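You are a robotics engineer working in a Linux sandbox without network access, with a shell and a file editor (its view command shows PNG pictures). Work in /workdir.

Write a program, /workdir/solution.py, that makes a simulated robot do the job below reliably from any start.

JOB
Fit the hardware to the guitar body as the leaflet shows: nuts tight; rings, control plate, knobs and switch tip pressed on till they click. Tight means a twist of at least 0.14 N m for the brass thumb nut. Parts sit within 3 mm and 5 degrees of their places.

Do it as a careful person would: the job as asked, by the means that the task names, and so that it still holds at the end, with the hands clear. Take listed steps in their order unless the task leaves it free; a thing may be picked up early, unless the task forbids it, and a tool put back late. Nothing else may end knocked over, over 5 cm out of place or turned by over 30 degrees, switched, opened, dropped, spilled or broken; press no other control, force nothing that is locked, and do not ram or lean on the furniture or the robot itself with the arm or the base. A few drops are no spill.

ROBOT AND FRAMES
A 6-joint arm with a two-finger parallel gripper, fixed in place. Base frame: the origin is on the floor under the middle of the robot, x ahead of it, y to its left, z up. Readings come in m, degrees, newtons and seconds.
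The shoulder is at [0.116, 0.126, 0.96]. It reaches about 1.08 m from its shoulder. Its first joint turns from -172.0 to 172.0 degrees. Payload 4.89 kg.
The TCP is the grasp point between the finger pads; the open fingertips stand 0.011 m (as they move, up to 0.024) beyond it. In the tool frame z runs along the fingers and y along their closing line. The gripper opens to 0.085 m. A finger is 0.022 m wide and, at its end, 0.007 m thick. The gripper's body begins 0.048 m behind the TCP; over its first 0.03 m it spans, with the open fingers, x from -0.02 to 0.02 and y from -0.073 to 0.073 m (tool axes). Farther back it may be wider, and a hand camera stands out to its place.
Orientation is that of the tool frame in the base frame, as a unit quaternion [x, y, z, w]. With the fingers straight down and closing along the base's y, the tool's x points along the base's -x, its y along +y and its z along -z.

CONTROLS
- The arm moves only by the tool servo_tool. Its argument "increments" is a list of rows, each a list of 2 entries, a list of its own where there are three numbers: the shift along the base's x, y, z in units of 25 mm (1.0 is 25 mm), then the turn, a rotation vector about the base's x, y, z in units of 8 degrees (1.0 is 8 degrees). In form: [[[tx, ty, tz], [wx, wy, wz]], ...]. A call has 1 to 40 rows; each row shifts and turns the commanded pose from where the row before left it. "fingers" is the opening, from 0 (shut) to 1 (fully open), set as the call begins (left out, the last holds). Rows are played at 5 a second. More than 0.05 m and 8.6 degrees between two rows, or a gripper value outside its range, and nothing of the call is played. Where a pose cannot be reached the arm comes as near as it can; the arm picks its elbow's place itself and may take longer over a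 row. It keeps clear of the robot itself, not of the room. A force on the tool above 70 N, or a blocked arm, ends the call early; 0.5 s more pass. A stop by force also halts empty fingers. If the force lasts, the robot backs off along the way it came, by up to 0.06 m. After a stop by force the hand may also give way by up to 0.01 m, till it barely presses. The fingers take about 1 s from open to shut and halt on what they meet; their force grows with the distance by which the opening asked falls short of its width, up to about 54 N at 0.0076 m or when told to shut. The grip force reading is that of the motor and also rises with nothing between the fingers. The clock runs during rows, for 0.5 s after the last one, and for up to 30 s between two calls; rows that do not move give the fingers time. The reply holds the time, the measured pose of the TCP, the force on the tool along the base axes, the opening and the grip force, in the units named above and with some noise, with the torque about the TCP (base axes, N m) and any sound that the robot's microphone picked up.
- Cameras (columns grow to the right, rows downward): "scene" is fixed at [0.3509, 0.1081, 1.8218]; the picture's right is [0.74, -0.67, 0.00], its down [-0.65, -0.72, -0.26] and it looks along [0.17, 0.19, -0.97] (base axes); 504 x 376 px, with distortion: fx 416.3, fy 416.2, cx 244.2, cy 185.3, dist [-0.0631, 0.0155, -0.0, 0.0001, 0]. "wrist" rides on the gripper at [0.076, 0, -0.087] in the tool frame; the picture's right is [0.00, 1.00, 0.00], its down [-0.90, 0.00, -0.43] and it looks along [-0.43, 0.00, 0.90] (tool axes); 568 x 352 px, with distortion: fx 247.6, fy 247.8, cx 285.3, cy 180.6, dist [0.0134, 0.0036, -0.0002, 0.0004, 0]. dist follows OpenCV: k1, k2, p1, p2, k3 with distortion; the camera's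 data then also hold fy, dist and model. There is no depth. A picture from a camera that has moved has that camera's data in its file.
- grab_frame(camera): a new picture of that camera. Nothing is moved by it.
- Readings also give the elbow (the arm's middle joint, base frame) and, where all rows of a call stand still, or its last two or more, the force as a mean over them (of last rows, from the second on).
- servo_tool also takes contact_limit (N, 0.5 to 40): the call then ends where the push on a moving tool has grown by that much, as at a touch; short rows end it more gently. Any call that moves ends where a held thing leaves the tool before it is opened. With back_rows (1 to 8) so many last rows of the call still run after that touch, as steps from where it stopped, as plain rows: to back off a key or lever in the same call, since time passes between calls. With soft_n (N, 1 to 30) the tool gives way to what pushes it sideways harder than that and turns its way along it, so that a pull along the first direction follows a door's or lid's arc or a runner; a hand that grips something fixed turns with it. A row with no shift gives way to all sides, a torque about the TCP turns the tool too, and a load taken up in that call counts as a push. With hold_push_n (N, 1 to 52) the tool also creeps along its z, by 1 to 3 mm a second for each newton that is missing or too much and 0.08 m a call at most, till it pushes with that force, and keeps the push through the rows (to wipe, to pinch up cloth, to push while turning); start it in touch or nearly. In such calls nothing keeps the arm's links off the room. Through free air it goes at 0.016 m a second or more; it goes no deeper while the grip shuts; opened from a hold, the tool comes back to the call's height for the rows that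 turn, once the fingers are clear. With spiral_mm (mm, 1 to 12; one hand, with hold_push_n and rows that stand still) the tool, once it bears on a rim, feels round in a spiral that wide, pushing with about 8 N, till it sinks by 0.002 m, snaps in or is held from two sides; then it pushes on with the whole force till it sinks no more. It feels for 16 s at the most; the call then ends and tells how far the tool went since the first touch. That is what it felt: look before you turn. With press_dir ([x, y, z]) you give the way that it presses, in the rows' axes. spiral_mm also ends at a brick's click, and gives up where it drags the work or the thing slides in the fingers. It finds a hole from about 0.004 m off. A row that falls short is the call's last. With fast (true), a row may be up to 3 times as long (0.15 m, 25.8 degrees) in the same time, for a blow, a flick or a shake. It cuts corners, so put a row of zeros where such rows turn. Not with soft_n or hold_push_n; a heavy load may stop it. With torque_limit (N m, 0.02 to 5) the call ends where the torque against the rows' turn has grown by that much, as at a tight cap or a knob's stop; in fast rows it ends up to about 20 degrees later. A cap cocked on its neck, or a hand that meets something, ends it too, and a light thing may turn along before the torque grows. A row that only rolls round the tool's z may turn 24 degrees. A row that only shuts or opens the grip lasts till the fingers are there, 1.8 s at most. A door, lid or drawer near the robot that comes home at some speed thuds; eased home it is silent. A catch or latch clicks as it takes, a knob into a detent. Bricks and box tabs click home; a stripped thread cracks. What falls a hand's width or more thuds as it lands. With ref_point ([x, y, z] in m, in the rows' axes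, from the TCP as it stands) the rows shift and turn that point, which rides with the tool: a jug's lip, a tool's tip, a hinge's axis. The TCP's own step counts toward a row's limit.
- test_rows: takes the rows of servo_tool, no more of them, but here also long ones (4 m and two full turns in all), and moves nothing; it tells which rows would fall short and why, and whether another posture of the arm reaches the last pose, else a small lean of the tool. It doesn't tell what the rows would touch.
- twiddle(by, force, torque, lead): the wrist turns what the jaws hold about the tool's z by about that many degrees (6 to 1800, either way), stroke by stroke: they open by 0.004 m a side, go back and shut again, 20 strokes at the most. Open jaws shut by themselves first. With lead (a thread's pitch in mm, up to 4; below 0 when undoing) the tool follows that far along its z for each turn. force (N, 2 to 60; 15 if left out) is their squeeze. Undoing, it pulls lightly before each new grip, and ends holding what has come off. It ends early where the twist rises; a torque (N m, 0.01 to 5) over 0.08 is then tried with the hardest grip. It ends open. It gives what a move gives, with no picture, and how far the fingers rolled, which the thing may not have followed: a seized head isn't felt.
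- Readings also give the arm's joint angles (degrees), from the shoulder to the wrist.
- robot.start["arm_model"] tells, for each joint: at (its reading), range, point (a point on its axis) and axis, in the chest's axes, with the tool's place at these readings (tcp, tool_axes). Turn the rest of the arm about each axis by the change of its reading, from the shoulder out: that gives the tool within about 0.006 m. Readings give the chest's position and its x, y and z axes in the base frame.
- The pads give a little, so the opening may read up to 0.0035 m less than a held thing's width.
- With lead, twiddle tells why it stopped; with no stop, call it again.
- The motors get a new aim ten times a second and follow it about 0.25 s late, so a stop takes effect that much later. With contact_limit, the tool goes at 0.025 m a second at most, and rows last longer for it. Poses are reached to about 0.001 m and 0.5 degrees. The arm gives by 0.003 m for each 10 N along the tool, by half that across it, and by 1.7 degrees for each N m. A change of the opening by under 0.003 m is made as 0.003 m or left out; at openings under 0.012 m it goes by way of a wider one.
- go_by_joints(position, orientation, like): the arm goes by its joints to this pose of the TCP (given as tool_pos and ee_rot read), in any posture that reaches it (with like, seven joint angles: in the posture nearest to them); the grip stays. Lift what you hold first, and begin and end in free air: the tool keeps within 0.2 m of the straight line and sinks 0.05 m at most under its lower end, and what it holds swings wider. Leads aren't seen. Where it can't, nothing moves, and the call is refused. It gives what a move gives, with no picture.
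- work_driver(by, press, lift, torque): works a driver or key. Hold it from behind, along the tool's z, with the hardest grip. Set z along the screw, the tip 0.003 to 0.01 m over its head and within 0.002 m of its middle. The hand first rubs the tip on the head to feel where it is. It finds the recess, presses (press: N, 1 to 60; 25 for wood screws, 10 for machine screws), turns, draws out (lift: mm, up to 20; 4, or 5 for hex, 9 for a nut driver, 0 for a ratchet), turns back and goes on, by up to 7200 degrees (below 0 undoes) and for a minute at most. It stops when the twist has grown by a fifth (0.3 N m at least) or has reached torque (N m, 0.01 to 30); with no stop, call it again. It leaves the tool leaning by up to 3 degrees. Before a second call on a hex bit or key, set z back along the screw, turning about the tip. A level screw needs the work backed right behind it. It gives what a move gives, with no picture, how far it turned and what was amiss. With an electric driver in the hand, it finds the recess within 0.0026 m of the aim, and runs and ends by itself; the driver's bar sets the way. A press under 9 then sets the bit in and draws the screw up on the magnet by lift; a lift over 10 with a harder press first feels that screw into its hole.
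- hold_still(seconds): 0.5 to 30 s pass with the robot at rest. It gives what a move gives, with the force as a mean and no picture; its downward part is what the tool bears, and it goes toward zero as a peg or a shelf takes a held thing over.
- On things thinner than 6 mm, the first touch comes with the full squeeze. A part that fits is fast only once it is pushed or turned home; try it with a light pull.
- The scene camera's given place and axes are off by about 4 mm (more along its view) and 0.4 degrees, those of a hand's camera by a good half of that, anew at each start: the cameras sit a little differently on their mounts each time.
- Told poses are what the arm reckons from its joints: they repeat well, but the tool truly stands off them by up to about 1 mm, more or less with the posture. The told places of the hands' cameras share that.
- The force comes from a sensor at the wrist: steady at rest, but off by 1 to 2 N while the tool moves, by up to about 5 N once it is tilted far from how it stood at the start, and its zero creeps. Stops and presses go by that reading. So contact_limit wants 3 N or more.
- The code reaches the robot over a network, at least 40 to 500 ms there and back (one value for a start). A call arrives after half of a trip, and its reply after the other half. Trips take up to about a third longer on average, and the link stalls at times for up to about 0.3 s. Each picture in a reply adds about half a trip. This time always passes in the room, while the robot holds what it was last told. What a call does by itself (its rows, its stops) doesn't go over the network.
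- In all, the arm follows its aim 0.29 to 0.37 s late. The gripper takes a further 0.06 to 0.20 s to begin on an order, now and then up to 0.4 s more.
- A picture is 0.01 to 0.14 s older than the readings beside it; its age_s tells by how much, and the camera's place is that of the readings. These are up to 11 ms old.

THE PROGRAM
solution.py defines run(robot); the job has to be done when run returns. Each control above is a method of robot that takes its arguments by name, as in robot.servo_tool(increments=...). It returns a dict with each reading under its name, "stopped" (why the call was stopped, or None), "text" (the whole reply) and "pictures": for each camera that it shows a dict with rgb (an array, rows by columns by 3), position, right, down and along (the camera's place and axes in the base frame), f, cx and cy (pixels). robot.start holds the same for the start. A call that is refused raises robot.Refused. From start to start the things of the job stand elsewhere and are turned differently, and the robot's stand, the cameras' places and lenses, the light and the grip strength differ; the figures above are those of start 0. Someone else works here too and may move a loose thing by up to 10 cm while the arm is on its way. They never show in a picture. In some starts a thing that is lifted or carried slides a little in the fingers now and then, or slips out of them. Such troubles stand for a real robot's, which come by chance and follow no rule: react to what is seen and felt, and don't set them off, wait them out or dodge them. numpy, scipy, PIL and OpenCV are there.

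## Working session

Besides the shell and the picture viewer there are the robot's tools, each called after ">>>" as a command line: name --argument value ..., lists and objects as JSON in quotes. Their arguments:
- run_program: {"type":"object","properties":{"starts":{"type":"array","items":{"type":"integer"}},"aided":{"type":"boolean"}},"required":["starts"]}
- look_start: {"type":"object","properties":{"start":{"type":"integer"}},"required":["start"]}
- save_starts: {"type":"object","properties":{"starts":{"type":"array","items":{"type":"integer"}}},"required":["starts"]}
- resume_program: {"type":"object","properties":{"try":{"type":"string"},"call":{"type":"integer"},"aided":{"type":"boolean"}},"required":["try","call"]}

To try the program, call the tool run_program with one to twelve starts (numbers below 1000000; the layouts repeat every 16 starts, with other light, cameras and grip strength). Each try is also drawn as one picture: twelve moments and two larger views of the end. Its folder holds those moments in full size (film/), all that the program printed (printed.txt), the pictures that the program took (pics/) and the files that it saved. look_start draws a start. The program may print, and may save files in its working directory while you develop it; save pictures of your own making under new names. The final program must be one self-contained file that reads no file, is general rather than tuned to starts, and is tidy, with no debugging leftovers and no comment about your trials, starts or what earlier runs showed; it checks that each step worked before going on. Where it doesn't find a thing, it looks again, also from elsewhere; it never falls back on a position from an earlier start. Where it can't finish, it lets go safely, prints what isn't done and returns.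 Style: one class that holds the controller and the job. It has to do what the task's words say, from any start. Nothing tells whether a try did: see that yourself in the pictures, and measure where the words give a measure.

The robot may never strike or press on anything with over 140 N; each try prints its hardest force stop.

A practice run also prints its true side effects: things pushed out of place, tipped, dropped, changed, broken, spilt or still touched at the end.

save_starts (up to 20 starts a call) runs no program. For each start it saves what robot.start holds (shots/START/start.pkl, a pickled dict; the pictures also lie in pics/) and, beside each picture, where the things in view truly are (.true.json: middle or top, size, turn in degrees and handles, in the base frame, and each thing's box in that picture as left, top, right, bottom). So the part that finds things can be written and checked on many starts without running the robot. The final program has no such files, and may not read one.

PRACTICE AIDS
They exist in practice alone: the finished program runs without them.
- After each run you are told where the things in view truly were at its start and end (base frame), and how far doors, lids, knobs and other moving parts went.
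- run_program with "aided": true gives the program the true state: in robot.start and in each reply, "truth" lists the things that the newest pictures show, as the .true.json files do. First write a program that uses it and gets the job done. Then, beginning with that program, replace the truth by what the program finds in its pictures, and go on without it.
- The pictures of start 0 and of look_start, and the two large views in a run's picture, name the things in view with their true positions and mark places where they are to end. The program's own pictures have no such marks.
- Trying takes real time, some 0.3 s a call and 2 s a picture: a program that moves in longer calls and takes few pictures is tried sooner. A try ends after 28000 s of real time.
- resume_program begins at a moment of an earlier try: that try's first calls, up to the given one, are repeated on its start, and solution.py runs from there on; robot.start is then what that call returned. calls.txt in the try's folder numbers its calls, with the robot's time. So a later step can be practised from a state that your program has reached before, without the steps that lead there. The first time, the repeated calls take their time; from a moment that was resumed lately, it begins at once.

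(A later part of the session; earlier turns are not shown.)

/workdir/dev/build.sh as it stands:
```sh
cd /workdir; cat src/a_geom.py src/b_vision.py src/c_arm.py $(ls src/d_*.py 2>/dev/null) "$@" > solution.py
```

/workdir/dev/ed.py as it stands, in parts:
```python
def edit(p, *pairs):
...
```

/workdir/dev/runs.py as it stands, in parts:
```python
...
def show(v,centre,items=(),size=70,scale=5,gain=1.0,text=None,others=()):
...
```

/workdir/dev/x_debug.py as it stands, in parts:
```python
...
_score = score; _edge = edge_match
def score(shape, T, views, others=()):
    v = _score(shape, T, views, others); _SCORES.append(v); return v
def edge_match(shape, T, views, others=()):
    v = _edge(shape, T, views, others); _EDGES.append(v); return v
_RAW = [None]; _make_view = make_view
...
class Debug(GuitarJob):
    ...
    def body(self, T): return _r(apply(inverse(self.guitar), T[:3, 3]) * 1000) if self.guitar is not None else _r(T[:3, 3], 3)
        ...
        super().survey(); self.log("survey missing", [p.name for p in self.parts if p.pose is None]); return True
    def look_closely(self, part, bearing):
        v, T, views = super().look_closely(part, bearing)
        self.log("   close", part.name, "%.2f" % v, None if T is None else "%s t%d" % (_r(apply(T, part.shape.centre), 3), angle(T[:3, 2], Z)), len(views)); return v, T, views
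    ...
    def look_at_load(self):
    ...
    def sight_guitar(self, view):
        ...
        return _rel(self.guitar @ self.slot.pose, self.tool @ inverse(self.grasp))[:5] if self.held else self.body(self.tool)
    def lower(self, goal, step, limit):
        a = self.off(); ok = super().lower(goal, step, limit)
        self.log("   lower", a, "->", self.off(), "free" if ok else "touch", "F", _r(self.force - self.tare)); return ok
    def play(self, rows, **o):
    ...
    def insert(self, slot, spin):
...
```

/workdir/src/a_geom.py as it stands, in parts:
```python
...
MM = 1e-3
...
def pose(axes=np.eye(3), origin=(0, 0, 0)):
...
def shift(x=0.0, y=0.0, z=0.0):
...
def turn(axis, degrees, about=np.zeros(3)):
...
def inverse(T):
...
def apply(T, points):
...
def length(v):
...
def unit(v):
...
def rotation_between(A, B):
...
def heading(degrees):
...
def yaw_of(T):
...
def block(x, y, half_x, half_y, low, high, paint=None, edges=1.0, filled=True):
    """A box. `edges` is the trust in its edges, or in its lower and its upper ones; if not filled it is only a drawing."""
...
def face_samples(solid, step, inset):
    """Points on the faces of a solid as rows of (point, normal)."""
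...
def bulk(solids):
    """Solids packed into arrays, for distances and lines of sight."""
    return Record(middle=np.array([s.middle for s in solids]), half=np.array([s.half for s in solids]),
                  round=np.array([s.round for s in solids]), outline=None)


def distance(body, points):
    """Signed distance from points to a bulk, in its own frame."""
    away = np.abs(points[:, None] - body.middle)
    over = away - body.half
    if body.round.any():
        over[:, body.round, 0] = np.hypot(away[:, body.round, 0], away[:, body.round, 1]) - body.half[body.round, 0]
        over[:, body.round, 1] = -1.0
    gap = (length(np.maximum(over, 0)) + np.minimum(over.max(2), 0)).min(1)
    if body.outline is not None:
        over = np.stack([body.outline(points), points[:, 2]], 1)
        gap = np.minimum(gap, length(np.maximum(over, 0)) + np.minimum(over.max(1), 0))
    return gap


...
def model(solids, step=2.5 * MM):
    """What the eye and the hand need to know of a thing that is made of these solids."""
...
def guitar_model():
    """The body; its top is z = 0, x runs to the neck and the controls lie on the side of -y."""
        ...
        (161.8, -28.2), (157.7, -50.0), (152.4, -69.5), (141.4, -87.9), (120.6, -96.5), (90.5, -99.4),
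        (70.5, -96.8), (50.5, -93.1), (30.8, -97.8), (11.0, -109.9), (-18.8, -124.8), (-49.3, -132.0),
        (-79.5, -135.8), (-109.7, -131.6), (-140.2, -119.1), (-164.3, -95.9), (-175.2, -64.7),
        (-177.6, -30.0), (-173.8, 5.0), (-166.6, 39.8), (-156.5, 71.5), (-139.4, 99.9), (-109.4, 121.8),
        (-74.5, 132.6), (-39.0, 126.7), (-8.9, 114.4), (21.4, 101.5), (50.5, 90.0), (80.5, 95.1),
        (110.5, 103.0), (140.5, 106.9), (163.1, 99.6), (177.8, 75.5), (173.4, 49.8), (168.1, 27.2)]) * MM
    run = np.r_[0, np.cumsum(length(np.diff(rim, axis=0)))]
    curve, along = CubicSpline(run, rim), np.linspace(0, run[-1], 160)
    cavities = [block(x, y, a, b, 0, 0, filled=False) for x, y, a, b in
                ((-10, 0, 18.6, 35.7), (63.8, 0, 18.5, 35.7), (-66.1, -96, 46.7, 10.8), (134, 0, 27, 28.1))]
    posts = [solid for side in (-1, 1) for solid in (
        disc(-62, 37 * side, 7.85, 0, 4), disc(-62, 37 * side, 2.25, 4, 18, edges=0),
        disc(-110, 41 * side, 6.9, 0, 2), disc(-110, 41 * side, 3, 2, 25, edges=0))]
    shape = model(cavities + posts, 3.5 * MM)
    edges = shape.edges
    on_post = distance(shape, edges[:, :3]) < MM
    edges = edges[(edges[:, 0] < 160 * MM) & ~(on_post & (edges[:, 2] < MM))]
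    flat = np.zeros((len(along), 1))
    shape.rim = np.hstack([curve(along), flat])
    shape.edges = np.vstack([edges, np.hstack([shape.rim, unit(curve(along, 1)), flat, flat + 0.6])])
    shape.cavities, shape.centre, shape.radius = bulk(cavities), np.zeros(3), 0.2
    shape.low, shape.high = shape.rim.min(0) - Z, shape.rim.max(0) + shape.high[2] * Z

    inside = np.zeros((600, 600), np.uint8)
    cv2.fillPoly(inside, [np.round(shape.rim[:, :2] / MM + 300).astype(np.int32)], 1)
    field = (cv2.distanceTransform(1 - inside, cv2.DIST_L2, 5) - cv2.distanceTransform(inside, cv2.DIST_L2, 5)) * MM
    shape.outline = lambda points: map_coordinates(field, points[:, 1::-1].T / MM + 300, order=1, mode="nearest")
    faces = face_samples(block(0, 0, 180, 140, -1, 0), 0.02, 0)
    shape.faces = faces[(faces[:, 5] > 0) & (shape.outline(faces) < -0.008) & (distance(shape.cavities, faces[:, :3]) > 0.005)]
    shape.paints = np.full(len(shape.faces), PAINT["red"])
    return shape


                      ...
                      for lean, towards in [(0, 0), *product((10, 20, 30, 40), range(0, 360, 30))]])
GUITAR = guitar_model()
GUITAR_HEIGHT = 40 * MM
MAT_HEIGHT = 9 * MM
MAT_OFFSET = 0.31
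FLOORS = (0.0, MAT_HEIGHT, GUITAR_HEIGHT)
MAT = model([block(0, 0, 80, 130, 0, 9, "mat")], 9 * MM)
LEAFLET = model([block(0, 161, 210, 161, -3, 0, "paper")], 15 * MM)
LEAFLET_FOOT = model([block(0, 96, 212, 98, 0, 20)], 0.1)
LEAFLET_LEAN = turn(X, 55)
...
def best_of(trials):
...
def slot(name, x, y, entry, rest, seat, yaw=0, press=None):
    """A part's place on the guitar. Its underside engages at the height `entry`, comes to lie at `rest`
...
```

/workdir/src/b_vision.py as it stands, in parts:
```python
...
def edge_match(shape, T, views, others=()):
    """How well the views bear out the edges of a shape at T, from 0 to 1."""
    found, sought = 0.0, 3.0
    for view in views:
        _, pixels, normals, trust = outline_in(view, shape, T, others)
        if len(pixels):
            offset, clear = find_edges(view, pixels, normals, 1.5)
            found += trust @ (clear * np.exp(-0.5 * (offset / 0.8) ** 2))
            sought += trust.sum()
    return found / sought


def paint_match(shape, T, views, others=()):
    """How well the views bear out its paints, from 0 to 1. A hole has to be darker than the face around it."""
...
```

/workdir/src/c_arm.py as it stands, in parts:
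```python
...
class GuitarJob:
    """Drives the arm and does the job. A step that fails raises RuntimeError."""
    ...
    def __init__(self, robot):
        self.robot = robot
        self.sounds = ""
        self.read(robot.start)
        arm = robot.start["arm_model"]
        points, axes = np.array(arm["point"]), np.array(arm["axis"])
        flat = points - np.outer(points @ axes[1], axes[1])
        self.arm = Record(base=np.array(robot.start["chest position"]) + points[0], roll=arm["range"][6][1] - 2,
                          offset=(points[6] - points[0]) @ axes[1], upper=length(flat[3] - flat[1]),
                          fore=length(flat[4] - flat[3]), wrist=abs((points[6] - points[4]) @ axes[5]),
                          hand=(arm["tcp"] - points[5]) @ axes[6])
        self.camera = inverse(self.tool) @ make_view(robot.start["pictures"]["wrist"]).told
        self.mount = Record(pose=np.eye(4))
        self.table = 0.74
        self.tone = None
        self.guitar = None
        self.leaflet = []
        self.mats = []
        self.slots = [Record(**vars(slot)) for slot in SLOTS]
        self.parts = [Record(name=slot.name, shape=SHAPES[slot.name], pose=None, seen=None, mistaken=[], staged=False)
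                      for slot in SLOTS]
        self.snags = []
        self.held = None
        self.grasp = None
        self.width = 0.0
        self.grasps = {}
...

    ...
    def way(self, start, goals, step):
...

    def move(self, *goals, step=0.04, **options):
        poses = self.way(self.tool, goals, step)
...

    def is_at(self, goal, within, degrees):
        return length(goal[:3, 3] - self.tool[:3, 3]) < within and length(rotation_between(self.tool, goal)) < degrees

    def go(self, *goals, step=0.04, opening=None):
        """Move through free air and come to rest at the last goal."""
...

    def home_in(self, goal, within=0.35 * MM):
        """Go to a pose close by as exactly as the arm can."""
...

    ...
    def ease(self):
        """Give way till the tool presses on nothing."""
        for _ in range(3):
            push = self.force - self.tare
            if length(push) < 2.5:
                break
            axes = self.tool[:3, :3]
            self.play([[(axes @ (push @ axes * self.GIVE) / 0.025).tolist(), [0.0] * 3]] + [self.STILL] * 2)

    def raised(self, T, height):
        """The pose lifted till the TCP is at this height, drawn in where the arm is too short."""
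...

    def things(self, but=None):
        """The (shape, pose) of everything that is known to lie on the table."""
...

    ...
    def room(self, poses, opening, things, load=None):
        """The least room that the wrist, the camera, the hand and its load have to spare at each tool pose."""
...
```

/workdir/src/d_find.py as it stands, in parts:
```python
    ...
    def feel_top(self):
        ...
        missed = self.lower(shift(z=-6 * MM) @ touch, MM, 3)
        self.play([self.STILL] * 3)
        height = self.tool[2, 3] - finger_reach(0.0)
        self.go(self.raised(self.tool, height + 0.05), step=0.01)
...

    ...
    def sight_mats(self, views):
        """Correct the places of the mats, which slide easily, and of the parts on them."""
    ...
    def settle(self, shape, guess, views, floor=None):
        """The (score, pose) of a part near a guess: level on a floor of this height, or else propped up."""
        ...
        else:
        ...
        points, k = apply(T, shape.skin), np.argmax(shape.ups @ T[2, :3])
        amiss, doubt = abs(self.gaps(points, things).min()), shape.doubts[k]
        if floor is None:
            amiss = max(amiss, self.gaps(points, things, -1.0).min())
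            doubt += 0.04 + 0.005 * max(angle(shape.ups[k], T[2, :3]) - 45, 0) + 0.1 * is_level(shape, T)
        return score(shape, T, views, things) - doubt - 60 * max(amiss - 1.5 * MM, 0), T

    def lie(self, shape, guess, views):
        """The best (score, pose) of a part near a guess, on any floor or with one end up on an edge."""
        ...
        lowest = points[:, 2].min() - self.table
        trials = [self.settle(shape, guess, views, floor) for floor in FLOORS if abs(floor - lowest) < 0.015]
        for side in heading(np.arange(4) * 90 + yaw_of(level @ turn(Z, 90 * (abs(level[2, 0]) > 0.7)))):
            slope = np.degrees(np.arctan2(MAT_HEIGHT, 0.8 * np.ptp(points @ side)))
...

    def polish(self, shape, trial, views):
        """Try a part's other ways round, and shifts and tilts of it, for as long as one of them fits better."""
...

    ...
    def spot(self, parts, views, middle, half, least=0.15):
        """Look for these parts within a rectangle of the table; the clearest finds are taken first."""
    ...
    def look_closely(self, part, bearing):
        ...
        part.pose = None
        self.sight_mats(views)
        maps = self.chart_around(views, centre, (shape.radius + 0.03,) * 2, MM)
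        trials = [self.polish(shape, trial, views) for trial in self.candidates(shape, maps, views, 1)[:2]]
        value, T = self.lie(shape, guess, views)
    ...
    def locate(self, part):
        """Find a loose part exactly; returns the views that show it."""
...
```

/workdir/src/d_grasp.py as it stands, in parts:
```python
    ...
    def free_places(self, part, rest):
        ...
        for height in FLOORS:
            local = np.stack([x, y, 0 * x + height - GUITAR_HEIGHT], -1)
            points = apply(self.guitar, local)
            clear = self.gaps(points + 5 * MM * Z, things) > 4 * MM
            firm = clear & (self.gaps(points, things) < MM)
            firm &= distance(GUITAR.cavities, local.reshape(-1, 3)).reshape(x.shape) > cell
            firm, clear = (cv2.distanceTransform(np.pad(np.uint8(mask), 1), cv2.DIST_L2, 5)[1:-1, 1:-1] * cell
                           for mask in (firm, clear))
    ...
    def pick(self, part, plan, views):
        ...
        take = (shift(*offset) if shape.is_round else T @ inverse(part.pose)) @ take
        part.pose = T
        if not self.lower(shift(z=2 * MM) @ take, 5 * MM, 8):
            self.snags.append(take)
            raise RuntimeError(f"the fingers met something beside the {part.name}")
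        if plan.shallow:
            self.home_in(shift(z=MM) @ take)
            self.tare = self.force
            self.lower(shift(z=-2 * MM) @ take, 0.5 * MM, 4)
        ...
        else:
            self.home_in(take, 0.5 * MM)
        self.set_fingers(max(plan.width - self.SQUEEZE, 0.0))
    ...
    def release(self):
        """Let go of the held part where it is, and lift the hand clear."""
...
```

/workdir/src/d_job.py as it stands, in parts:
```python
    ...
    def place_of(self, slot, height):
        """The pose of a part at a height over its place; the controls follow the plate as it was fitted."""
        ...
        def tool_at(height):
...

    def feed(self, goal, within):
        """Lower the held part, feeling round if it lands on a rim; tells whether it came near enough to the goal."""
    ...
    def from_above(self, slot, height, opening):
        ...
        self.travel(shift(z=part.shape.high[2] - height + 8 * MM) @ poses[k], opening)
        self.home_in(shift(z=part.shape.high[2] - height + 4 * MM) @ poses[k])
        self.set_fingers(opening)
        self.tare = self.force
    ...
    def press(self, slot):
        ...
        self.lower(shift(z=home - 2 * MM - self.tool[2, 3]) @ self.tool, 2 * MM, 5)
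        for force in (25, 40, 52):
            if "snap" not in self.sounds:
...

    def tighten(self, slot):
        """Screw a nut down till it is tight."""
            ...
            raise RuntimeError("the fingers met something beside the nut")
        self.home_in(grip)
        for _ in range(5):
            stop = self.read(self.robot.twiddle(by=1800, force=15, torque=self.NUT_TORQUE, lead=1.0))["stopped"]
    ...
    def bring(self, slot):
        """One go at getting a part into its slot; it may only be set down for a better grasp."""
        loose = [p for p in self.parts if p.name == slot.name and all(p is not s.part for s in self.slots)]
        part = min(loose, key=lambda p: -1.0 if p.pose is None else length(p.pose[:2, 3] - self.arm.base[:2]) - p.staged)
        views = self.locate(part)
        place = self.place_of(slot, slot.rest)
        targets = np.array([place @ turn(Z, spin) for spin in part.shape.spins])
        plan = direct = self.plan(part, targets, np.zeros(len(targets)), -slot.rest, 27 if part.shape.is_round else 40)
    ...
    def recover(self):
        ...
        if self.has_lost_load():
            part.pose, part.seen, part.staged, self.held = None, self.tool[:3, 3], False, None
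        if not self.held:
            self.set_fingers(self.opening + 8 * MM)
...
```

>>> run_program --starts '[4]'

```text
start 4: the program ran to its end; ended at 98 s after 58 calls; force stops 0; side effects: none; picture: runs/021_start4/film.png
truly, at the start (base frame, m): guitar body middle [0.562, 0.471, 0.773], turned -47.0 degrees; maple pickup middle [0.774, 0.301, 0.762], turned -45.0 degrees; walnut pickup middle [0.862, 0.2, 0.76], turned -144.0 degrees; bridge middle [0.284, 0.751, 0.755], turned -12.0 degrees; tailpiece middle [0.359, 0.706, 0.755], turned -45.0 degrees; pickup ring middle [0.664, 0.223, 0.753], turned 27.0 degrees; pickup ring middle [0.787, 0.165, 0.753], turned 47.0 degrees; brass thumb nut middle [0.369, 0.583, 0.749], turned -140.0 degrees; brass thumb nut middle [0.454, 0.757, 0.746], turned 41.0 degrees; control plate middle [0.293, 0.64, 0.764], turned -45.0 degrees; wooden knob middle [0.192, 0.595, 0.757], turned 83.0 degrees; wooden knob middle [0.155, 0.647, 0.749], turned -132.0 degrees; switch tip middle [0.319, 0.534, 0.746], turned 104.0 degrees; pickup board middle [0.75, 0.219, 0.744], turned -45.0 degrees
truly, at the end (base frame, m): guitar body middle [0.562, 0.471, 0.773], turned -47.0 degrees; maple pickup middle [0.774, 0.301, 0.762], turned -45.0 degrees; walnut pickup middle [0.862, 0.2, 0.76], turned -144.0 degrees; bridge middle [0.284, 0.751, 0.755], turned -12.0 degrees; tailpiece middle [0.359, 0.706, 0.755], turned -45.0 degrees; pickup ring middle [0.664, 0.223, 0.753], turned 27.0 degrees; pickup ring middle [0.787, 0.165, 0.753], turned 47.0 degrees; brass thumb nut middle [0.369, 0.583, 0.749], turned -140.0 degrees; brass thumb nut middle [0.454, 0.757, 0.746], turned 41.0 degrees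; control plate middle [0.293, 0.64, 0.764], turned -45.0 degrees; wooden knob middle [0.192, 0.595, 0.757], turned 83.0 degrees; wooden knob middle [0.155, 0.647, 0.749], turned -132.0 degrees; switch tip middle [0.319, 0.534, 0.746], turned 104.0 degrees; guitar leaflet middle [0.752, 0.655, 0.873], turned -42.0 degrees; pickup board middle [0.75, 0.219, 0.744], turned -45.0 degrees; hardware board middle [0.311, 0.658, 0.744], turned -45.0 degrees
```

```bash
cd /workdir && bash dev/build.sh; cat runs/021_start4/log.txt | sed 's/, 0.0, 0.0, 0.0\]/]/'
```

```text
out and back
[3.2, 3.2, 3.2] [2.5, 3.1, 3.0, 0.0, 0.0, 0.0]
[0.15, 0.15, 0.15] [0.8, -0.1, 0.7, 0.0, 0.0, 0.0]
[3.55, 3.55, 3.55] [3.4, 3.1, 4.1, 0.0, 0.0, 0.0]
[0.3, 0.3, 0.3] [0.0, 0.7, 0.7, 0.0, 0.0, 0.0]
[3.9, 3.9, 3.9] [3.7, 4.5, 4.1, 0.0, 0.0, 0.0]
[0.45, 0.45, 0.45] [0.4, 0.2, 0.7, 0.0, 0.0, 0.0]
[4.25, 4.25, 4.25] [3.4, 4.0, 4.8, 0.0, 0.0, 0.0]
[0.6, 0.6, 0.6] [0.7, 0.4, 1.3, 0.0, 0.0, 0.0]
[4.6, 4.6, 4.6] [4.8, 4.2, 4.6, 0.0, 0.0, 0.0]
[0.75, 0.75, 0.75] [0.7, 0.7, 1.3, 0.0, 0.0, 0.0]
[4.95, 4.95, 4.95] [5.0, 5.4, 5.7, 0.0, 0.0, 0.0]
[0.9, 0.9, 0.9] [1.2, 0.8, 1.4, 0.0, 0.0, 0.0]
[5.3, 5.3, 5.3] [5.1, 5.5, 5.8, 0.0, 0.0, 0.0]
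[1.05, 1.05, 1.05] [1.1, 1.0, 1.4, 0.0, 0.0, 0.0]
[5.65, 5.65, 5.65] [5.3, 5.8, 5.9, 0.0, 0.0, 0.0]
[1.2, 1.2, 1.2] [1.4, 1.4, 1.7, 0.0, 0.0, 0.0]
one call
[1.35, 1.35, 1.35] [1.1, 1.4, 1.5, 0.0, 0.0, 0.0]
[1.5, 1.5, 1.5] [1.1, 1.5, 1.7, 0.0, 0.0, 0.0]
[1.65, 1.65, 1.65] [1.2, 1.5, 2.0, 0.0, 0.0, 0.0]
[1.8, 1.8, 1.8] [1.5, 1.6, 2.1, 0.0, 0.0, 0.0]
[1.95, 1.95, 1.95] [1.4, 1.7, 2.3, 0.0, 0.0, 0.0]
[2.1, 2.1, 2.1] [1.7, 2.0, 2.4, 0.0, 0.0, 0.0]
[2.25, 2.25, 2.25] [1.6, 2.2, 2.4, 0.0, 0.0, 0.0]
[2.4, 2.4, 2.4] [1.6, 2.1, 2.6, 0.0, 0.0, 0.0]
slow ramp
[3.75, 3.75, 3.75] [2.5, 3.4, 3.6, 0.0, 0.0, 0.0]
[5.1, 5.1, 5.1] [3.5, 4.3, 4.6, 0.0, 0.0, 0.0]
[6.45, 6.45, 6.45] [4.6, 4.4, 5.4, 0.0, 0.0, 0.0]
[7.8, 7.8, 7.8] [5.5, 5.4, 5.6, 0.0, 0.0, 0.0]
[9.15, 9.15, 9.15] [6.2, 6.6, 6.3, 0.0, 0.0, 0.0]
[10.5, 10.5, 10.5] [7.1, 7.7, 7.6, 0.0, 0.0, 0.0]
turn
[10.5, 10.5, 10.5, 0.15, 0.15, 0.15] [7.1, 7.7, 7.6]
[10.5, 10.5, 10.5, 0.3, 0.3, 0.3] [7.4, 7.5, 7.7, 0.57, 0.45, 0.51]
[10.5, 10.5, 10.5, 0.45, 0.45, 0.45] [7.3, 7.6, 7.7, 0.57, 0.45, 0.51]
[10.5, 10.5, 10.5, 0.6, 0.6, 0.6] [7.3, 7.6, 7.7, 0.57, 0.45, 0.51]
[10.5, 10.5, 10.5, 0.75, 0.75, 0.75] [7.9, 7.2, 7.8, 0.77, 0.89, 0.87]
[10.5, 10.5, 10.5, 0.9, 0.9, 0.9] [7.8, 7.2, 7.8, 0.77, 0.89, 0.87]
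[10.5, 10.5, 10.5, 1.05, 1.05, 1.05] [7.8, 7.2, 7.8, 0.77, 0.89, 0.87]
[10.5, 10.5, 10.5, 1.2, 1.2, 1.2] [7.4, 7.8, 8.0, 1.23, 1.3, 1.38]
[10.5, 10.5, 10.5, 1.35, 1.35, 1.35] [7.4, 7.8, 8.0, 1.23, 1.3, 1.23]
[10.5, 10.5, 10.5, 1.5, 1.5, 1.5] [7.4, 7.8, 8.0, 1.23, 1.3, 1.23]
turn and back
[10.5, 10.5, 10.5, 1.5, 1.5, 1.5] [7.6, 7.5, 8.1, 1.56, 1.42, 1.38]
[10.5, 10.5, 10.5, 1.5, 1.5, 1.5] [7.6, 7.5, 8.2, 1.56, 1.42, 1.38]
[10.5, 10.5, 10.5, 1.5, 1.5, 1.5] [7.6, 7.4, 8.1, 1.45, 1.38, 1.38]
[10.5, 10.5, 10.5, 1.5, 1.5, 1.5] [7.5, 7.3, 8.0, 1.66, 1.46, 1.38]
[10.5, 10.5, 10.5, 1.5, 1.5, 1.5] [7.2, 7.3, 8.7, 1.56, 1.42, 1.38]
[10.5, 10.5, 10.5, 1.5, 1.5, 1.5] [7.0, 7.7, 8.5, 1.66, 1.46, 1.38]
contact_limit
[10.8, 10.8, 10.2, 1.5, 1.5, 1.5] [7.9, 7.8, 7.5, 1.77, 1.5, 1.38]
[11.1, 11.1, 9.9, 1.5, 1.5, 1.5] [7.9, 7.8, 7.5, 1.77, 1.5, 1.38]
[11.4, 11.4, 9.6, 1.5, 1.5, 1.5] [7.8, 8.7, 7.6, 1.66, 1.46, 1.38]
[11.7, 11.7, 9.3, 1.5, 1.5, 1.5] [8.9, 8.9, 6.6, 1.77, 1.5, 1.38]
[12.0, 12.0, 9.0, 1.5, 1.5, 1.5] [8.8, 8.9, 6.6, 1.66, 1.46, 1.38]
[12.3, 12.3, 8.7, 1.5, 1.5, 1.5] [8.9, 8.9, 6.6, 1.66, 1.46, 1.38]
[12.6, 12.6, 8.4, 1.5, 1.5, 1.5] [9.9, 9.9, 5.3, 1.66, 1.46, 1.38]
[12.9, 12.9, 8.1, 1.5, 1.5, 1.5] [9.9, 9.9, 5.3, 1.77, 1.5, 1.38]
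```

```bash
cd /workdir && cat > dev/x_step.py <<'E'

def run(robot):
    job = GuitarJob(robot); rng = np.random.default_rng(0); out = open("log.txt", "w")
    base = shift(0.55, 0.42, 0.9) @ turn(Z, 40) @ turn(Y, 180)
    job.go(job.raised(job.tool, 1.05)); job.go(shift(z=.1) @ base); job.go(base)
    row = lambda d, w=np.zeros(3): [(np.array(d) / 0.025).tolist(), (w / 8).tolist()]
    for far, pause, spin in ((3, 0, 0), (5, 1, 0), (5, 0, 0), (4, 0, 1.5)):
        E, D, W = [], [], []
        for k in range(8):
            goal = shift(*rng.normal(0, 0.03, 3)) @ base @ turn(Z, rng.uniform(-60, 60))
            job.go(shift(z=0.02) @ goal); job.go(shift(z=3 * MM) @ goal, step=0.015); errs = []; ws = []
            for n in range(4):
                o = np.full(3, far * MM); w = np.full(3, spin)
                job.play([row(o, w)] + [job.STILL] * pause + [row(goal[:3, 3] - job.tool[:3, 3] - o, rotation_between(job.tool, goal) - w)] + [job.STILL] * 2)
                errs.append((job.tool[:3, 3] - goal[:3, 3]) / MM); ws.append(rotation_between(job.tool, goal))
            p = job.tool[:3, 3].copy(); job.lower(shift(z=-3 * MM) @ job.tool, MM, 6); D.append((job.tool[:3, 3] - p) / MM)
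            E.append(errs); W.append(ws)
        print(far, pause, spin, "rms by round", np.round(np.sqrt(np.mean(np.square(E), 0)), 2).tolist(), "turn", np.round(np.sqrt(np.mean(np.square(W), (0, 2))), 2), "\n   drift", np.round(D, 1).tolist(), file=out, flush=True)
E
bash dev/build.sh dev/x_step.py
```

```text
(no output)
```

>>> run_program --starts '[4]'

```text
start 4: the program ran to its end; ended at 395 s after 227 calls; force stops 0; side effects: none; picture: runs/022_start4/film.png
truly, at the start (base frame, m): guitar body middle [0.562, 0.471, 0.773], turned -47.0 degrees; maple pickup middle [0.774, 0.301, 0.762], turned -45.0 degrees; walnut pickup middle [0.862, 0.2, 0.76], turned -144.0 degrees; bridge middle [0.284, 0.751, 0.755], turned -12.0 degrees; tailpiece middle [0.359, 0.706, 0.755], turned -45.0 degrees; pickup ring middle [0.664, 0.223, 0.753], turned 27.0 degrees; pickup ring middle [0.787, 0.165, 0.753], turned 47.0 degrees; brass thumb nut middle [0.369, 0.583, 0.749], turned -140.0 degrees; brass thumb nut middle [0.454, 0.757, 0.746], turned 41.0 degrees; control plate middle [0.293, 0.64, 0.764], turned -45.0 degrees; wooden knob middle [0.192, 0.595, 0.757], turned 83.0 degrees; wooden knob middle [0.155, 0.647, 0.749], turned -132.0 degrees; switch tip middle [0.319, 0.534, 0.746], turned 104.0 degrees; pickup board middle [0.75, 0.219, 0.744], turned -45.0 degrees
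truly, at the end (base frame, m): guitar body middle [0.562, 0.471, 0.773], turned -47.0 degrees; maple pickup middle [0.774, 0.301, 0.762], turned -45.0 degrees; walnut pickup middle [0.862, 0.2, 0.76], turned -144.0 degrees; bridge middle [0.284, 0.751, 0.755], turned -12.0 degrees; tailpiece middle [0.359, 0.706, 0.755], turned -45.0 degrees; pickup ring middle [0.664, 0.223, 0.753], turned 27.0 degrees; pickup ring middle [0.787, 0.165, 0.753], turned 47.0 degrees; brass thumb nut middle [0.369, 0.583, 0.749], turned -140.0 degrees; brass thumb nut middle [0.454, 0.757, 0.746], turned 41.0 degrees; control plate middle [0.293, 0.64, 0.764], turned -45.0 degrees; wooden knob middle [0.192, 0.595, 0.757], turned 83.0 degrees; wooden knob middle [0.155, 0.647, 0.749], turned -132.0 degrees; switch tip middle [0.319, 0.534, 0.746], turned 104.0 degrees; pickup board middle [0.75, 0.219, 0.744], turned -45.0 degrees; guitar leaflet middle [0.752, 0.655, 0.873], turned -42.0 degrees; hardware board middle [0.311, 0.658, 0.744], turned -45.0 degrees
```

```bash
cd /workdir && bash dev/build.sh; cat runs/022_start4/log.txt
```

```text
3 0 0 rms by round [[0.22, 0.41, 0.46], [0.33, 0.33, 0.44], [0.29, 0.32, 0.45], [0.22, 0.46, 0.33]] turn [0.2  0.25 0.24 0.22] 
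   drift [[0.4, 0.0, -3.1], [0.1, -0.1, -2.9], [-0.1, 0.2, -3.0], [-0.2, -0.1, -3.1], [0.0, 0.1, -3.2], [0.0, 0.0, -2.3], [-0.4, 0.1, -3.0], [0.1, -0.1, -3.0]]
5 1 0 rms by round [[0.56, 0.48, 0.43], [0.53, 0.34, 0.53], [0.58, 0.36, 0.35], [0.45, 0.44, 0.31]] turn [0.2  0.19 0.16 0.24] 
   drift [[0.3, 0.2, -3.0], [-0.1, -0.4, -3.5], [-0.2, 0.1, -3.3], [-0.1, -0.1, -3.3], [-0.1, -0.1, -2.9], [0.1, 0.1, -3.2], [-0.2, -0.1, -3.2], [-0.2, -0.1, -3.5]]
5 0 0 rms by round [[0.35, 0.12, 0.17], [0.32, 0.3, 0.27], [0.45, 0.28, 0.35], [0.21, 0.36, 0.46]] turn [0.19 0.23 0.22 0.24] 
   drift [[-0.2, -0.1, -3.1], [0.3, -0.2, -3.4], [0.0, 0.0, -3.0], [-0.1, 0.0, -3.3], [0.2, 0.1, -3.0], [0.2, -0.2, -3.0], [0.0, 0.0, -2.9], [0.1, 0.2, -3.0]]
4 0 1.5 rms by round [[0.2, 0.43, 0.22], [0.43, 0.42, 0.37], [0.34, 0.26, 0.55], [0.49, 0.33, 0.45]] turn [0.24 0.14 0.17 0.16] 
   drift [[-0.4, 0.0, -3.2], [0.0, 0.3, -3.9], [0.0, 0.0, -3.1], [-0.1, 0.2, -3.0], [0.1, 0.0, -2.8], [-0.6, -0.1, -3.1], [0.1, 0.2, -3.0], [0.1, 0.3, -3.4]]
```

```bash
cd /workdir
python - <<'E'
import sys; sys.path.insert(0,'dev')
from ed import edit
edit('src/a_geom.py',
 ("round=np.array([s.round for s in solids]), outline=None)","round=np.array([s.round for s in solids]), slabs=[])"),
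 ("""    if body.outline is not None:
        over = np.stack([body.outline(points), points[:, 2]], 1)
""","""    for outline, top in body.slabs:
        over = np.stack([outline(points), points[:, 2] - top], 1)
"""),
 ("""    if body.outline is not None:
        below = points[:, 2] < -MM
        crossing = eye + ray[:, 0] * (-eye[2] / ray[:, 0, 2])[:, None]
        covered |= below & (body.outline(crossing) < grow)
""","""    for outline, top in body.slabs:
        below = np.flatnonzero(points[:, 2] < top - MM)
        covered[below] |= outline(eye + ray[below, 0] * (top - eye[2]) / ray[below, 0, 2:]) < grow
"""),
 ("""    cavities = [block(x, y, a, b, 0, 0, filled=False) for x, y, a, b in
                ((-10, 0, 18.6, 35.7), (63.8, 0, 18.5, 35.7), (-66.1, -96, 46.7, 10.8), (134, 0, 27, 28.1))]
""","""    cavities = np.array([(-10, 0, 18.6, 35.7), (63.8, 0, 18.5, 35.7), (-66.1, -96, 46.7, 10.8), (134, 0, 27, 28.1)])
"""),
 ("    shape = model(cavities + posts, 3.5 * MM)\n","    shape = model([block(*cavity, 0, 0, filled=False) for cavity in cavities] + posts, 3.5 * MM)\n"),
 ("    shape.cavities, shape.centre, shape.radius = bulk(cavities), np.zeros(3), 0.2\n","    shape.centre, shape.radius = np.zeros(3), 0.2\n"),
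 (("    shape.outline = lambda points","    shape.paints = np.full"),"""
    def outline(points):
        return map_coordinates(field, points[:, 1::-1].T / MM + 300, order=1, mode="nearest")

    def top_face(points):
        beside = (abs(points[:, None, :2] - cavities[:, :2] * MM) - cavities[:, 2:] * MM).max(2).min(1)
        return np.maximum(outline(points), -beside)

    shape.outline, shape.slabs = outline, [(top_face, 0.0), (outline, -CAVITY_DEPTH)]
    faces = face_samples(block(0, 0, 180, 140, -1, 0), 0.02, 0)
    shape.faces = faces[(faces[:, 5] > 0) & (top_face(faces) < -6 * MM)]
"""),
 ("""GUITAR = guitar_model()
GUITAR_HEIGHT = 40 * MM
MAT_HEIGHT = 9 * MM
MAT_OFFSET = 0.31
FLOORS = (0.0, MAT_HEIGHT, GUITAR_HEIGHT)
""","""GUITAR_HEIGHT = 40 * MM
CAVITY_DEPTH = 12 * MM
MAT_HEIGHT = 9 * MM
MAT_OFFSET = 0.31
FLOORS = (0.0, MAT_HEIGHT, GUITAR_HEIGHT - CAVITY_DEPTH, GUITAR_HEIGHT)
GUITAR = guitar_model()
"""))
edit('src/b_vision.py',
 ('''def edge_match(shape, T, views, others=()):
    """How well the views bear out the edges of a shape at T, from 0 to 1."""''','''def edge_match(shape, T, views, others=(), share=0.0):
    """How well the views bear out the edges of a shape at T, from 0 to 1; at least this share of them should show."""'''),
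 ("    return found / sought\n\n\ndef paint","    return found / max(sought, share * shape.edges[:, 6].sum())\n\n\ndef paint"),
 ("""def score(shape, T, views, others=()):
    return edge_match(shape, T, views, others) *""","""def score(shape, T, views, others=(), share=0.0):
    return edge_match(shape, T, views, others, share) *"""))
edit('src/c_arm.py',
 (("    def move(self, *goals","    def is_at"),'''    @staticmethod
    def row(step, turning=np.zeros(3)):
        return [(step / 0.025).tolist(), (turning / 8).tolist()]

    def move(self, *goals, step=0.04, **options):
        poses = self.way(self.tool, goals, step)
        return self.play([self.row(b[:3, 3] - a[:3, 3], rotation_between(a, b))
                          for a, b in zip([self.tool] + poses, poses)] + [self.STILL], **options)

'''),
 (("    def home_in(","    def lower("),'''    def home_in(self, goal, across=0.3 * MM, along=MM, swing=np.full(3, 3 * MM)):
        """Come to a pose close by within these limits. The arm ignores small steps, so each try swings out and back."""
        if not self.is_at(goal, 2 * MM, 1):
            self.go(goal, step=0.01)
        for gain in (1.0, 0.7) + (0.5,) * 7:
            off, turning = goal[:3, 3] - self.tool[:3, 3], rotation_between(self.tool, goal)
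            if length(off[:2]) < across and abs(off[2]) < along and length(turning) < 0.6:
                break
            self.play([self.row(swing), self.row(gain * off - swing, gain * turning)] + [self.STILL] * 2)

'''),
 ('''        for _ in range(3):
            push = self.force - self.tare
''','''        if length(self.force - self.tare) > 2.5:
            self.play([self.STILL] * 3)
        for _ in range(3):
            push = self.force - self.tare
'''),
 ("self.play([[(axes @ (push @ axes * self.GIVE) / 0.025).tolist(), [0.0] * 3]] + [self.STILL] * 2)","self.play([self.row(axes @ (push @ axes * self.GIVE))] + [self.STILL] * 2)"))
edit('src/d_find.py',
 ("""        amiss, doubt = abs(self.gaps(points, things).min()), shape.doubts[k]
""","""        gaps = self.gaps(points, things)
        amiss, doubt = abs(gaps.min()), shape.doubts[k] + np.mean(gaps < -2 * MM)
"""),
 ("return score(shape, T, views, things) - doubt","return score(shape, T, views, things, 0.3) - doubt"),
 (("        trials = [self.settle(shape, guess, views, floor) for floor in FLOORS if abs(floor - lowest) < 0.015]\n","    def polish"),
 '''        floors = [floor for floor in FLOORS if abs(floor - lowest) < 0.015]
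        trials = [self.settle(shape, guess, views, floor) for floor in floors]
        sides = heading(np.arange(4) * 90 + yaw_of(level @ turn(Z, 90 * (abs(level[2, 0]) > 0.7))))
        for floor, side in product(floors, sides):
            slope = np.degrees(np.arctan2(0.01, 0.8 * np.ptp(points @ side)))
            T = turn(np.cross(side, Z), min(slope, 25), centre) @ level
            T[2, 3] += self.table + floor - apply(T, shape.skin)[:, 2].min()
            tilted = apply(T, shape.skin)
            gaps = self.gaps(tilted, self.things())
            if gaps.min() > -7 * MM and (gaps < tilted[:, 2] - self.table - floor - 2 * MM).any():
                trials.append(self.settle(shape, T, views))
        return best_of(trials)

'''),
 ("    def look_closely(",'''    def sight_neighbours(self, views, centre):
        """Correct the places of the loose parts around a point, which may have been knocked or moved."""
        for part in self.loose():
            if part.pose is not None and length(part.seen - centre) < part.shape.radius + 0.05:
                before, part.pose = part.pose, None
                value, T = self.lie(part.shape, before, views)
                if value > 0.4:
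                    part.pose, part.seen = T, apply(T, part.shape.centre)
                    continue
                self.spot([part], views, part.seen, (part.shape.radius + 0.02,) * 2, max(value, 0.2) + 0.1)
                if part.pose is None:
                    part.pose = before

    def look_closely('''),
 ("        self.sight_mats(views)\n","        self.sight_mats(views)\n        self.sight_neighbours(views, centre)\n"))
edit('src/c_arm.py',
 ("    def things(self, but=None):",'''    def loose(self):
        return [part for part in self.parts if all(part is not slot.part for slot in self.slots)]

    def things(self, but=None):'''))
edit('src/d_grasp.py',
 ("""            firm &= distance(GUITAR.cavities, local.reshape(-1, 3)).reshape(x.shape) > cell
""",""),
 ("""            local = np.stack([x, y, 0 * x + height - GUITAR_HEIGHT], -1)
            points = apply(self.guitar, local)
""","""            points = apply(self.guitar, np.stack([x, y, 0 * x + height - GUITAR_HEIGHT], -1))
"""),
 ("""        part.pose = T
        if not self.lower(shift(z=2 * MM) @ take, 5 * MM, 8):""","""        part.pose = T
        self.home_in(shift(z=0.03) @ take, 0.6 * MM, 3 * MM)
        if not self.lower(shift(z=2 * MM) @ take, 5 * MM, 8):"""),
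 ("""            self.home_in(shift(z=MM) @ take)
            self.tare""","""            self.play([self.STILL] * 3)
            self.tare"""),
 ("self.home_in(take, 0.5 * MM)","self.home_in(take, MM, 0.4 * MM, 3 * MM * Z)"))
edit('src/d_job.py',
 (("        self.sounds = \"\"\n        for _ in range(3):\n            self.go(tool_at","    def feed"),'''        self.sounds, bias = "", np.zeros(3)
        for _ in range(4):
            self.go(tool_at(slot.entry + 5 * MM), step=0.015)
            if not self.sight_guitar(self.look_at_load()):
                raise RuntimeError("the guitar body has moved")
            if self.room(tool_at(slot.rest + 3 * MM)[None], self.width + 4 * MM, self.things())[0] < -MM:
                raise RuntimeError(f"the {slot.name} has shifted too far in the fingers")
            self.home_in(shift(*bias) @ tool_at(slot.entry + 2 * MM))
            came_down = self.feed(tool_at(slot.rest), max(1.5 * MM, 0.5 * (slot.entry - slot.rest)))
            lean = np.cross(rotation_between(tool_at(slot.rest), self.tool), Z)
            if came_down and length(lean) < 2:
                slot.part = self.held
                return self.release()
            if slot.entry == 0 and length(lean) > 1:
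                bias += unit(lean) * MM
            self.go(shift(z=tool_at(slot.entry + 7 * MM)[2, 3] - self.tool[2, 3]) @ self.tool, step=5 * MM)
        raise RuntimeError(f"the {slot.name} does not go in")

'''),
 (("        for force in (25, 40, 52):","    def tighten"),'''        clicked, self.sounds = "snap" in self.sounds, ""
        for force in (25, 40, 52):
            self.play([self.STILL] * 10, hold_push_n=force)
            self.play([self.STILL] * 2)
            is_down = self.tool[2, 3] - home < 0.5 * MM
            if "snap" in self.sounds or clicked and is_down:
                break
        self.ease()
        self.go(self.raised(self.tool, self.tool[2, 3] + 0.03), step=0.01)
        if "snap" not in self.sounds and not is_down:
            raise RuntimeError(f"the {slot.name} did not click home")

'''),
 ("        self.home_in(grip)\n","        self.home_in(grip, MM, 0.6 * MM, 3 * MM * Z)\n"),
 ("        self.home_in(shift(z=part.shape.high[2] - height + 4 * MM) @ poses[k])\n","        self.home_in(shift(z=part.shape.high[2] - height + 4 * MM) @ poses[k], 0.5 * MM)\n"),
 ("""        loose = [p for p in self.parts if p.name == slot.name and all(p is not s.part for s in self.slots)]
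        part = min(loose, key=lambda p: -1.0 if p.pose is None else length(p.pose[:2, 3] - self.arm.base[:2]) - p.staged)
        views = self.locate(part)
        place = self.place_of(slot, slot.rest)
""","""        part = min((p for p in self.loose() if p.name == slot.name),
                   key=lambda p: -1.0 if p.pose is None else length(p.pose[:2, 3] - self.arm.base[:2]) - p.staged)
        place = self.place_of(slot, slot.rest)
        if part.pose is None and length(part.seen[:2] - place[:2, 3]) < 0.02:
            slot.part, part.pose = part, place
            return
        views = self.locate(part)
"""),
 ('''"""One go at getting a part into its slot; it may only be set down for a better grasp."""''','''"""One go at getting a part into its slot. It may only be set down for a better grasp,
        and one that fell from the fingers right over the slot may be in it already."""'''),
 ("""            part.pose, part.seen, part.staged, self.held = None, self.tool[:3, 3], False, None
""","""            part.seen = apply(self.tool @ inverse(self.grasp), part.shape.centre)
            part.pose, part.staged, self.held = None, False, None
"""))
edit('dev/x_debug.py',
 ("def score(shape, T, views, others=()):\n    v = _score(shape, T, views, others)","def score(*a):\n    v = _score(*a)"),
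 ("def edge_match(shape, T, views, others=()):\n    v = _edge(shape, T, views, others)","def edge_match(*a):\n    v = _edge(*a)"))
E
bash dev/build.sh && python -c "import solution" && grep -h "inspect" runs/01[789]*/log.txt | awk '{for(i=1;i<=NF;i++) if ($i=="True"||$i=="False") print $(i+1),$4,$i}' | sort -n | head -12; cat dev/t5.py; cat dev/lib.py | head -40
```

```text
0.34 nut True
0.38 nut True
0.38 nut True
0.39 nut True
0.41 nut True
0.43 control True
0.44 switch True
0.44 tailpiece True
0.44 tailpiece True
0.45 nut True
0.46 nut True
0.46 nut True
from runs import *
import time
for r in sys.argv[2:]:
    V,G=locates(r)
    for name,centre,calls,v0,t0 in G:
        if not any(name.startswith(x) for x in sys.argv[1].split(',')): continue
        W=[V[c] for c in calls]; job=job_at(W[-1],(name,centre)); S=SHAPES[name]
        maps=job.chart_around(W,centre,(S.radius+.03,)*2,MM)
        v,T=best_of([job.polish(S,t,W) for t in job.candidates(S,maps,W,1)[:2]])
        if T is None: print(r,calls,name,'none'); continue
        f=job.settle(S,T@turn(X,180,S.centre),W,apply(T,S.skin)[:,2].min()-job.table if is_level(S,T) else None)[0]
        print(r[4:],calls[-1],name[:6],'was %.2f t%d now %.2f t%d flip %.2f'%(v0,t0,v,angle(T[:3,2],Z),f),np.round(apply(T,S.centre),3),flush=True)
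import json,glob,cv2,numpy as np,os
def load(path):
    p=json.load(open(path[:-4]+'.json'))
    p={k:(np.array(v,float) if isinstance(v,list) else v) for k,v in p.items()}
    p['rgb']=np.ascontiguousarray(cv2.imread(path)[...,::-1]); p['path']=path
    return p
def pics(run,cam='wrist'):
    return [load(f) for f in sorted(glob.glob(f'/workdir/runs/{run}/pics/*_{cam}.png'),key=lambda f:int(os.path.basename(f).split('_')[0]))]
def proj(p,P):
    P=np.asarray(P,float)-p['position']; z=P@p['along']
    x=P@p['right']/z;y=P@p['down']/z;r=x*x+y*y;k1,k2,p1,p2,k3=p['dist'];k=1+k1*r+k2*r*r
    return np.stack([p['f']*(x*k+2*p1*x*y+p2*(r+2*x*x))+p['cx'],p['fy']*(y*k+p1*(r+2*y*y)+2*p2*x*y)+p['cy']],-1)
def truth(s):
    return json.load(open(f'/workdir/shots/{s%16}/pics/000_scene.true.json'))['things']
def crop(p,P,w,h,scale,gain=1.0):
    u,v=proj(p,P)
    M=np.array([[scale,0,w*scale/2-u*scale],[0,scale,h*scale/2-v*scale]])
    im=cv2.warpAffine(p['rgb'],M,(int(w*scale),int(h*scale)),flags=cv2.INTER_CUBIC)
    return np.clip(im[...,::-1]*gain,0,255).astype(np.uint8)
def sheet(ims,cols,out='/workdir/dev/a.png'):
    ims=list(ims); h=max(i.shape[0] for i in ims); w=max(i.shape[1] for i in ims)
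    ims=[cv2.copyMakeBorder(i,0,h-i.shape[0],0,w-i.shape[1],cv2.BORDER_CONSTANT) for i in ims]
    while len(ims)%cols: ims.append(np.zeros_like(ims[0]))
    cv2.imwrite(out,np.vstack([np.hstack(ims[i:i+cols]) for i in range(0,len(ims),cols)]))
```

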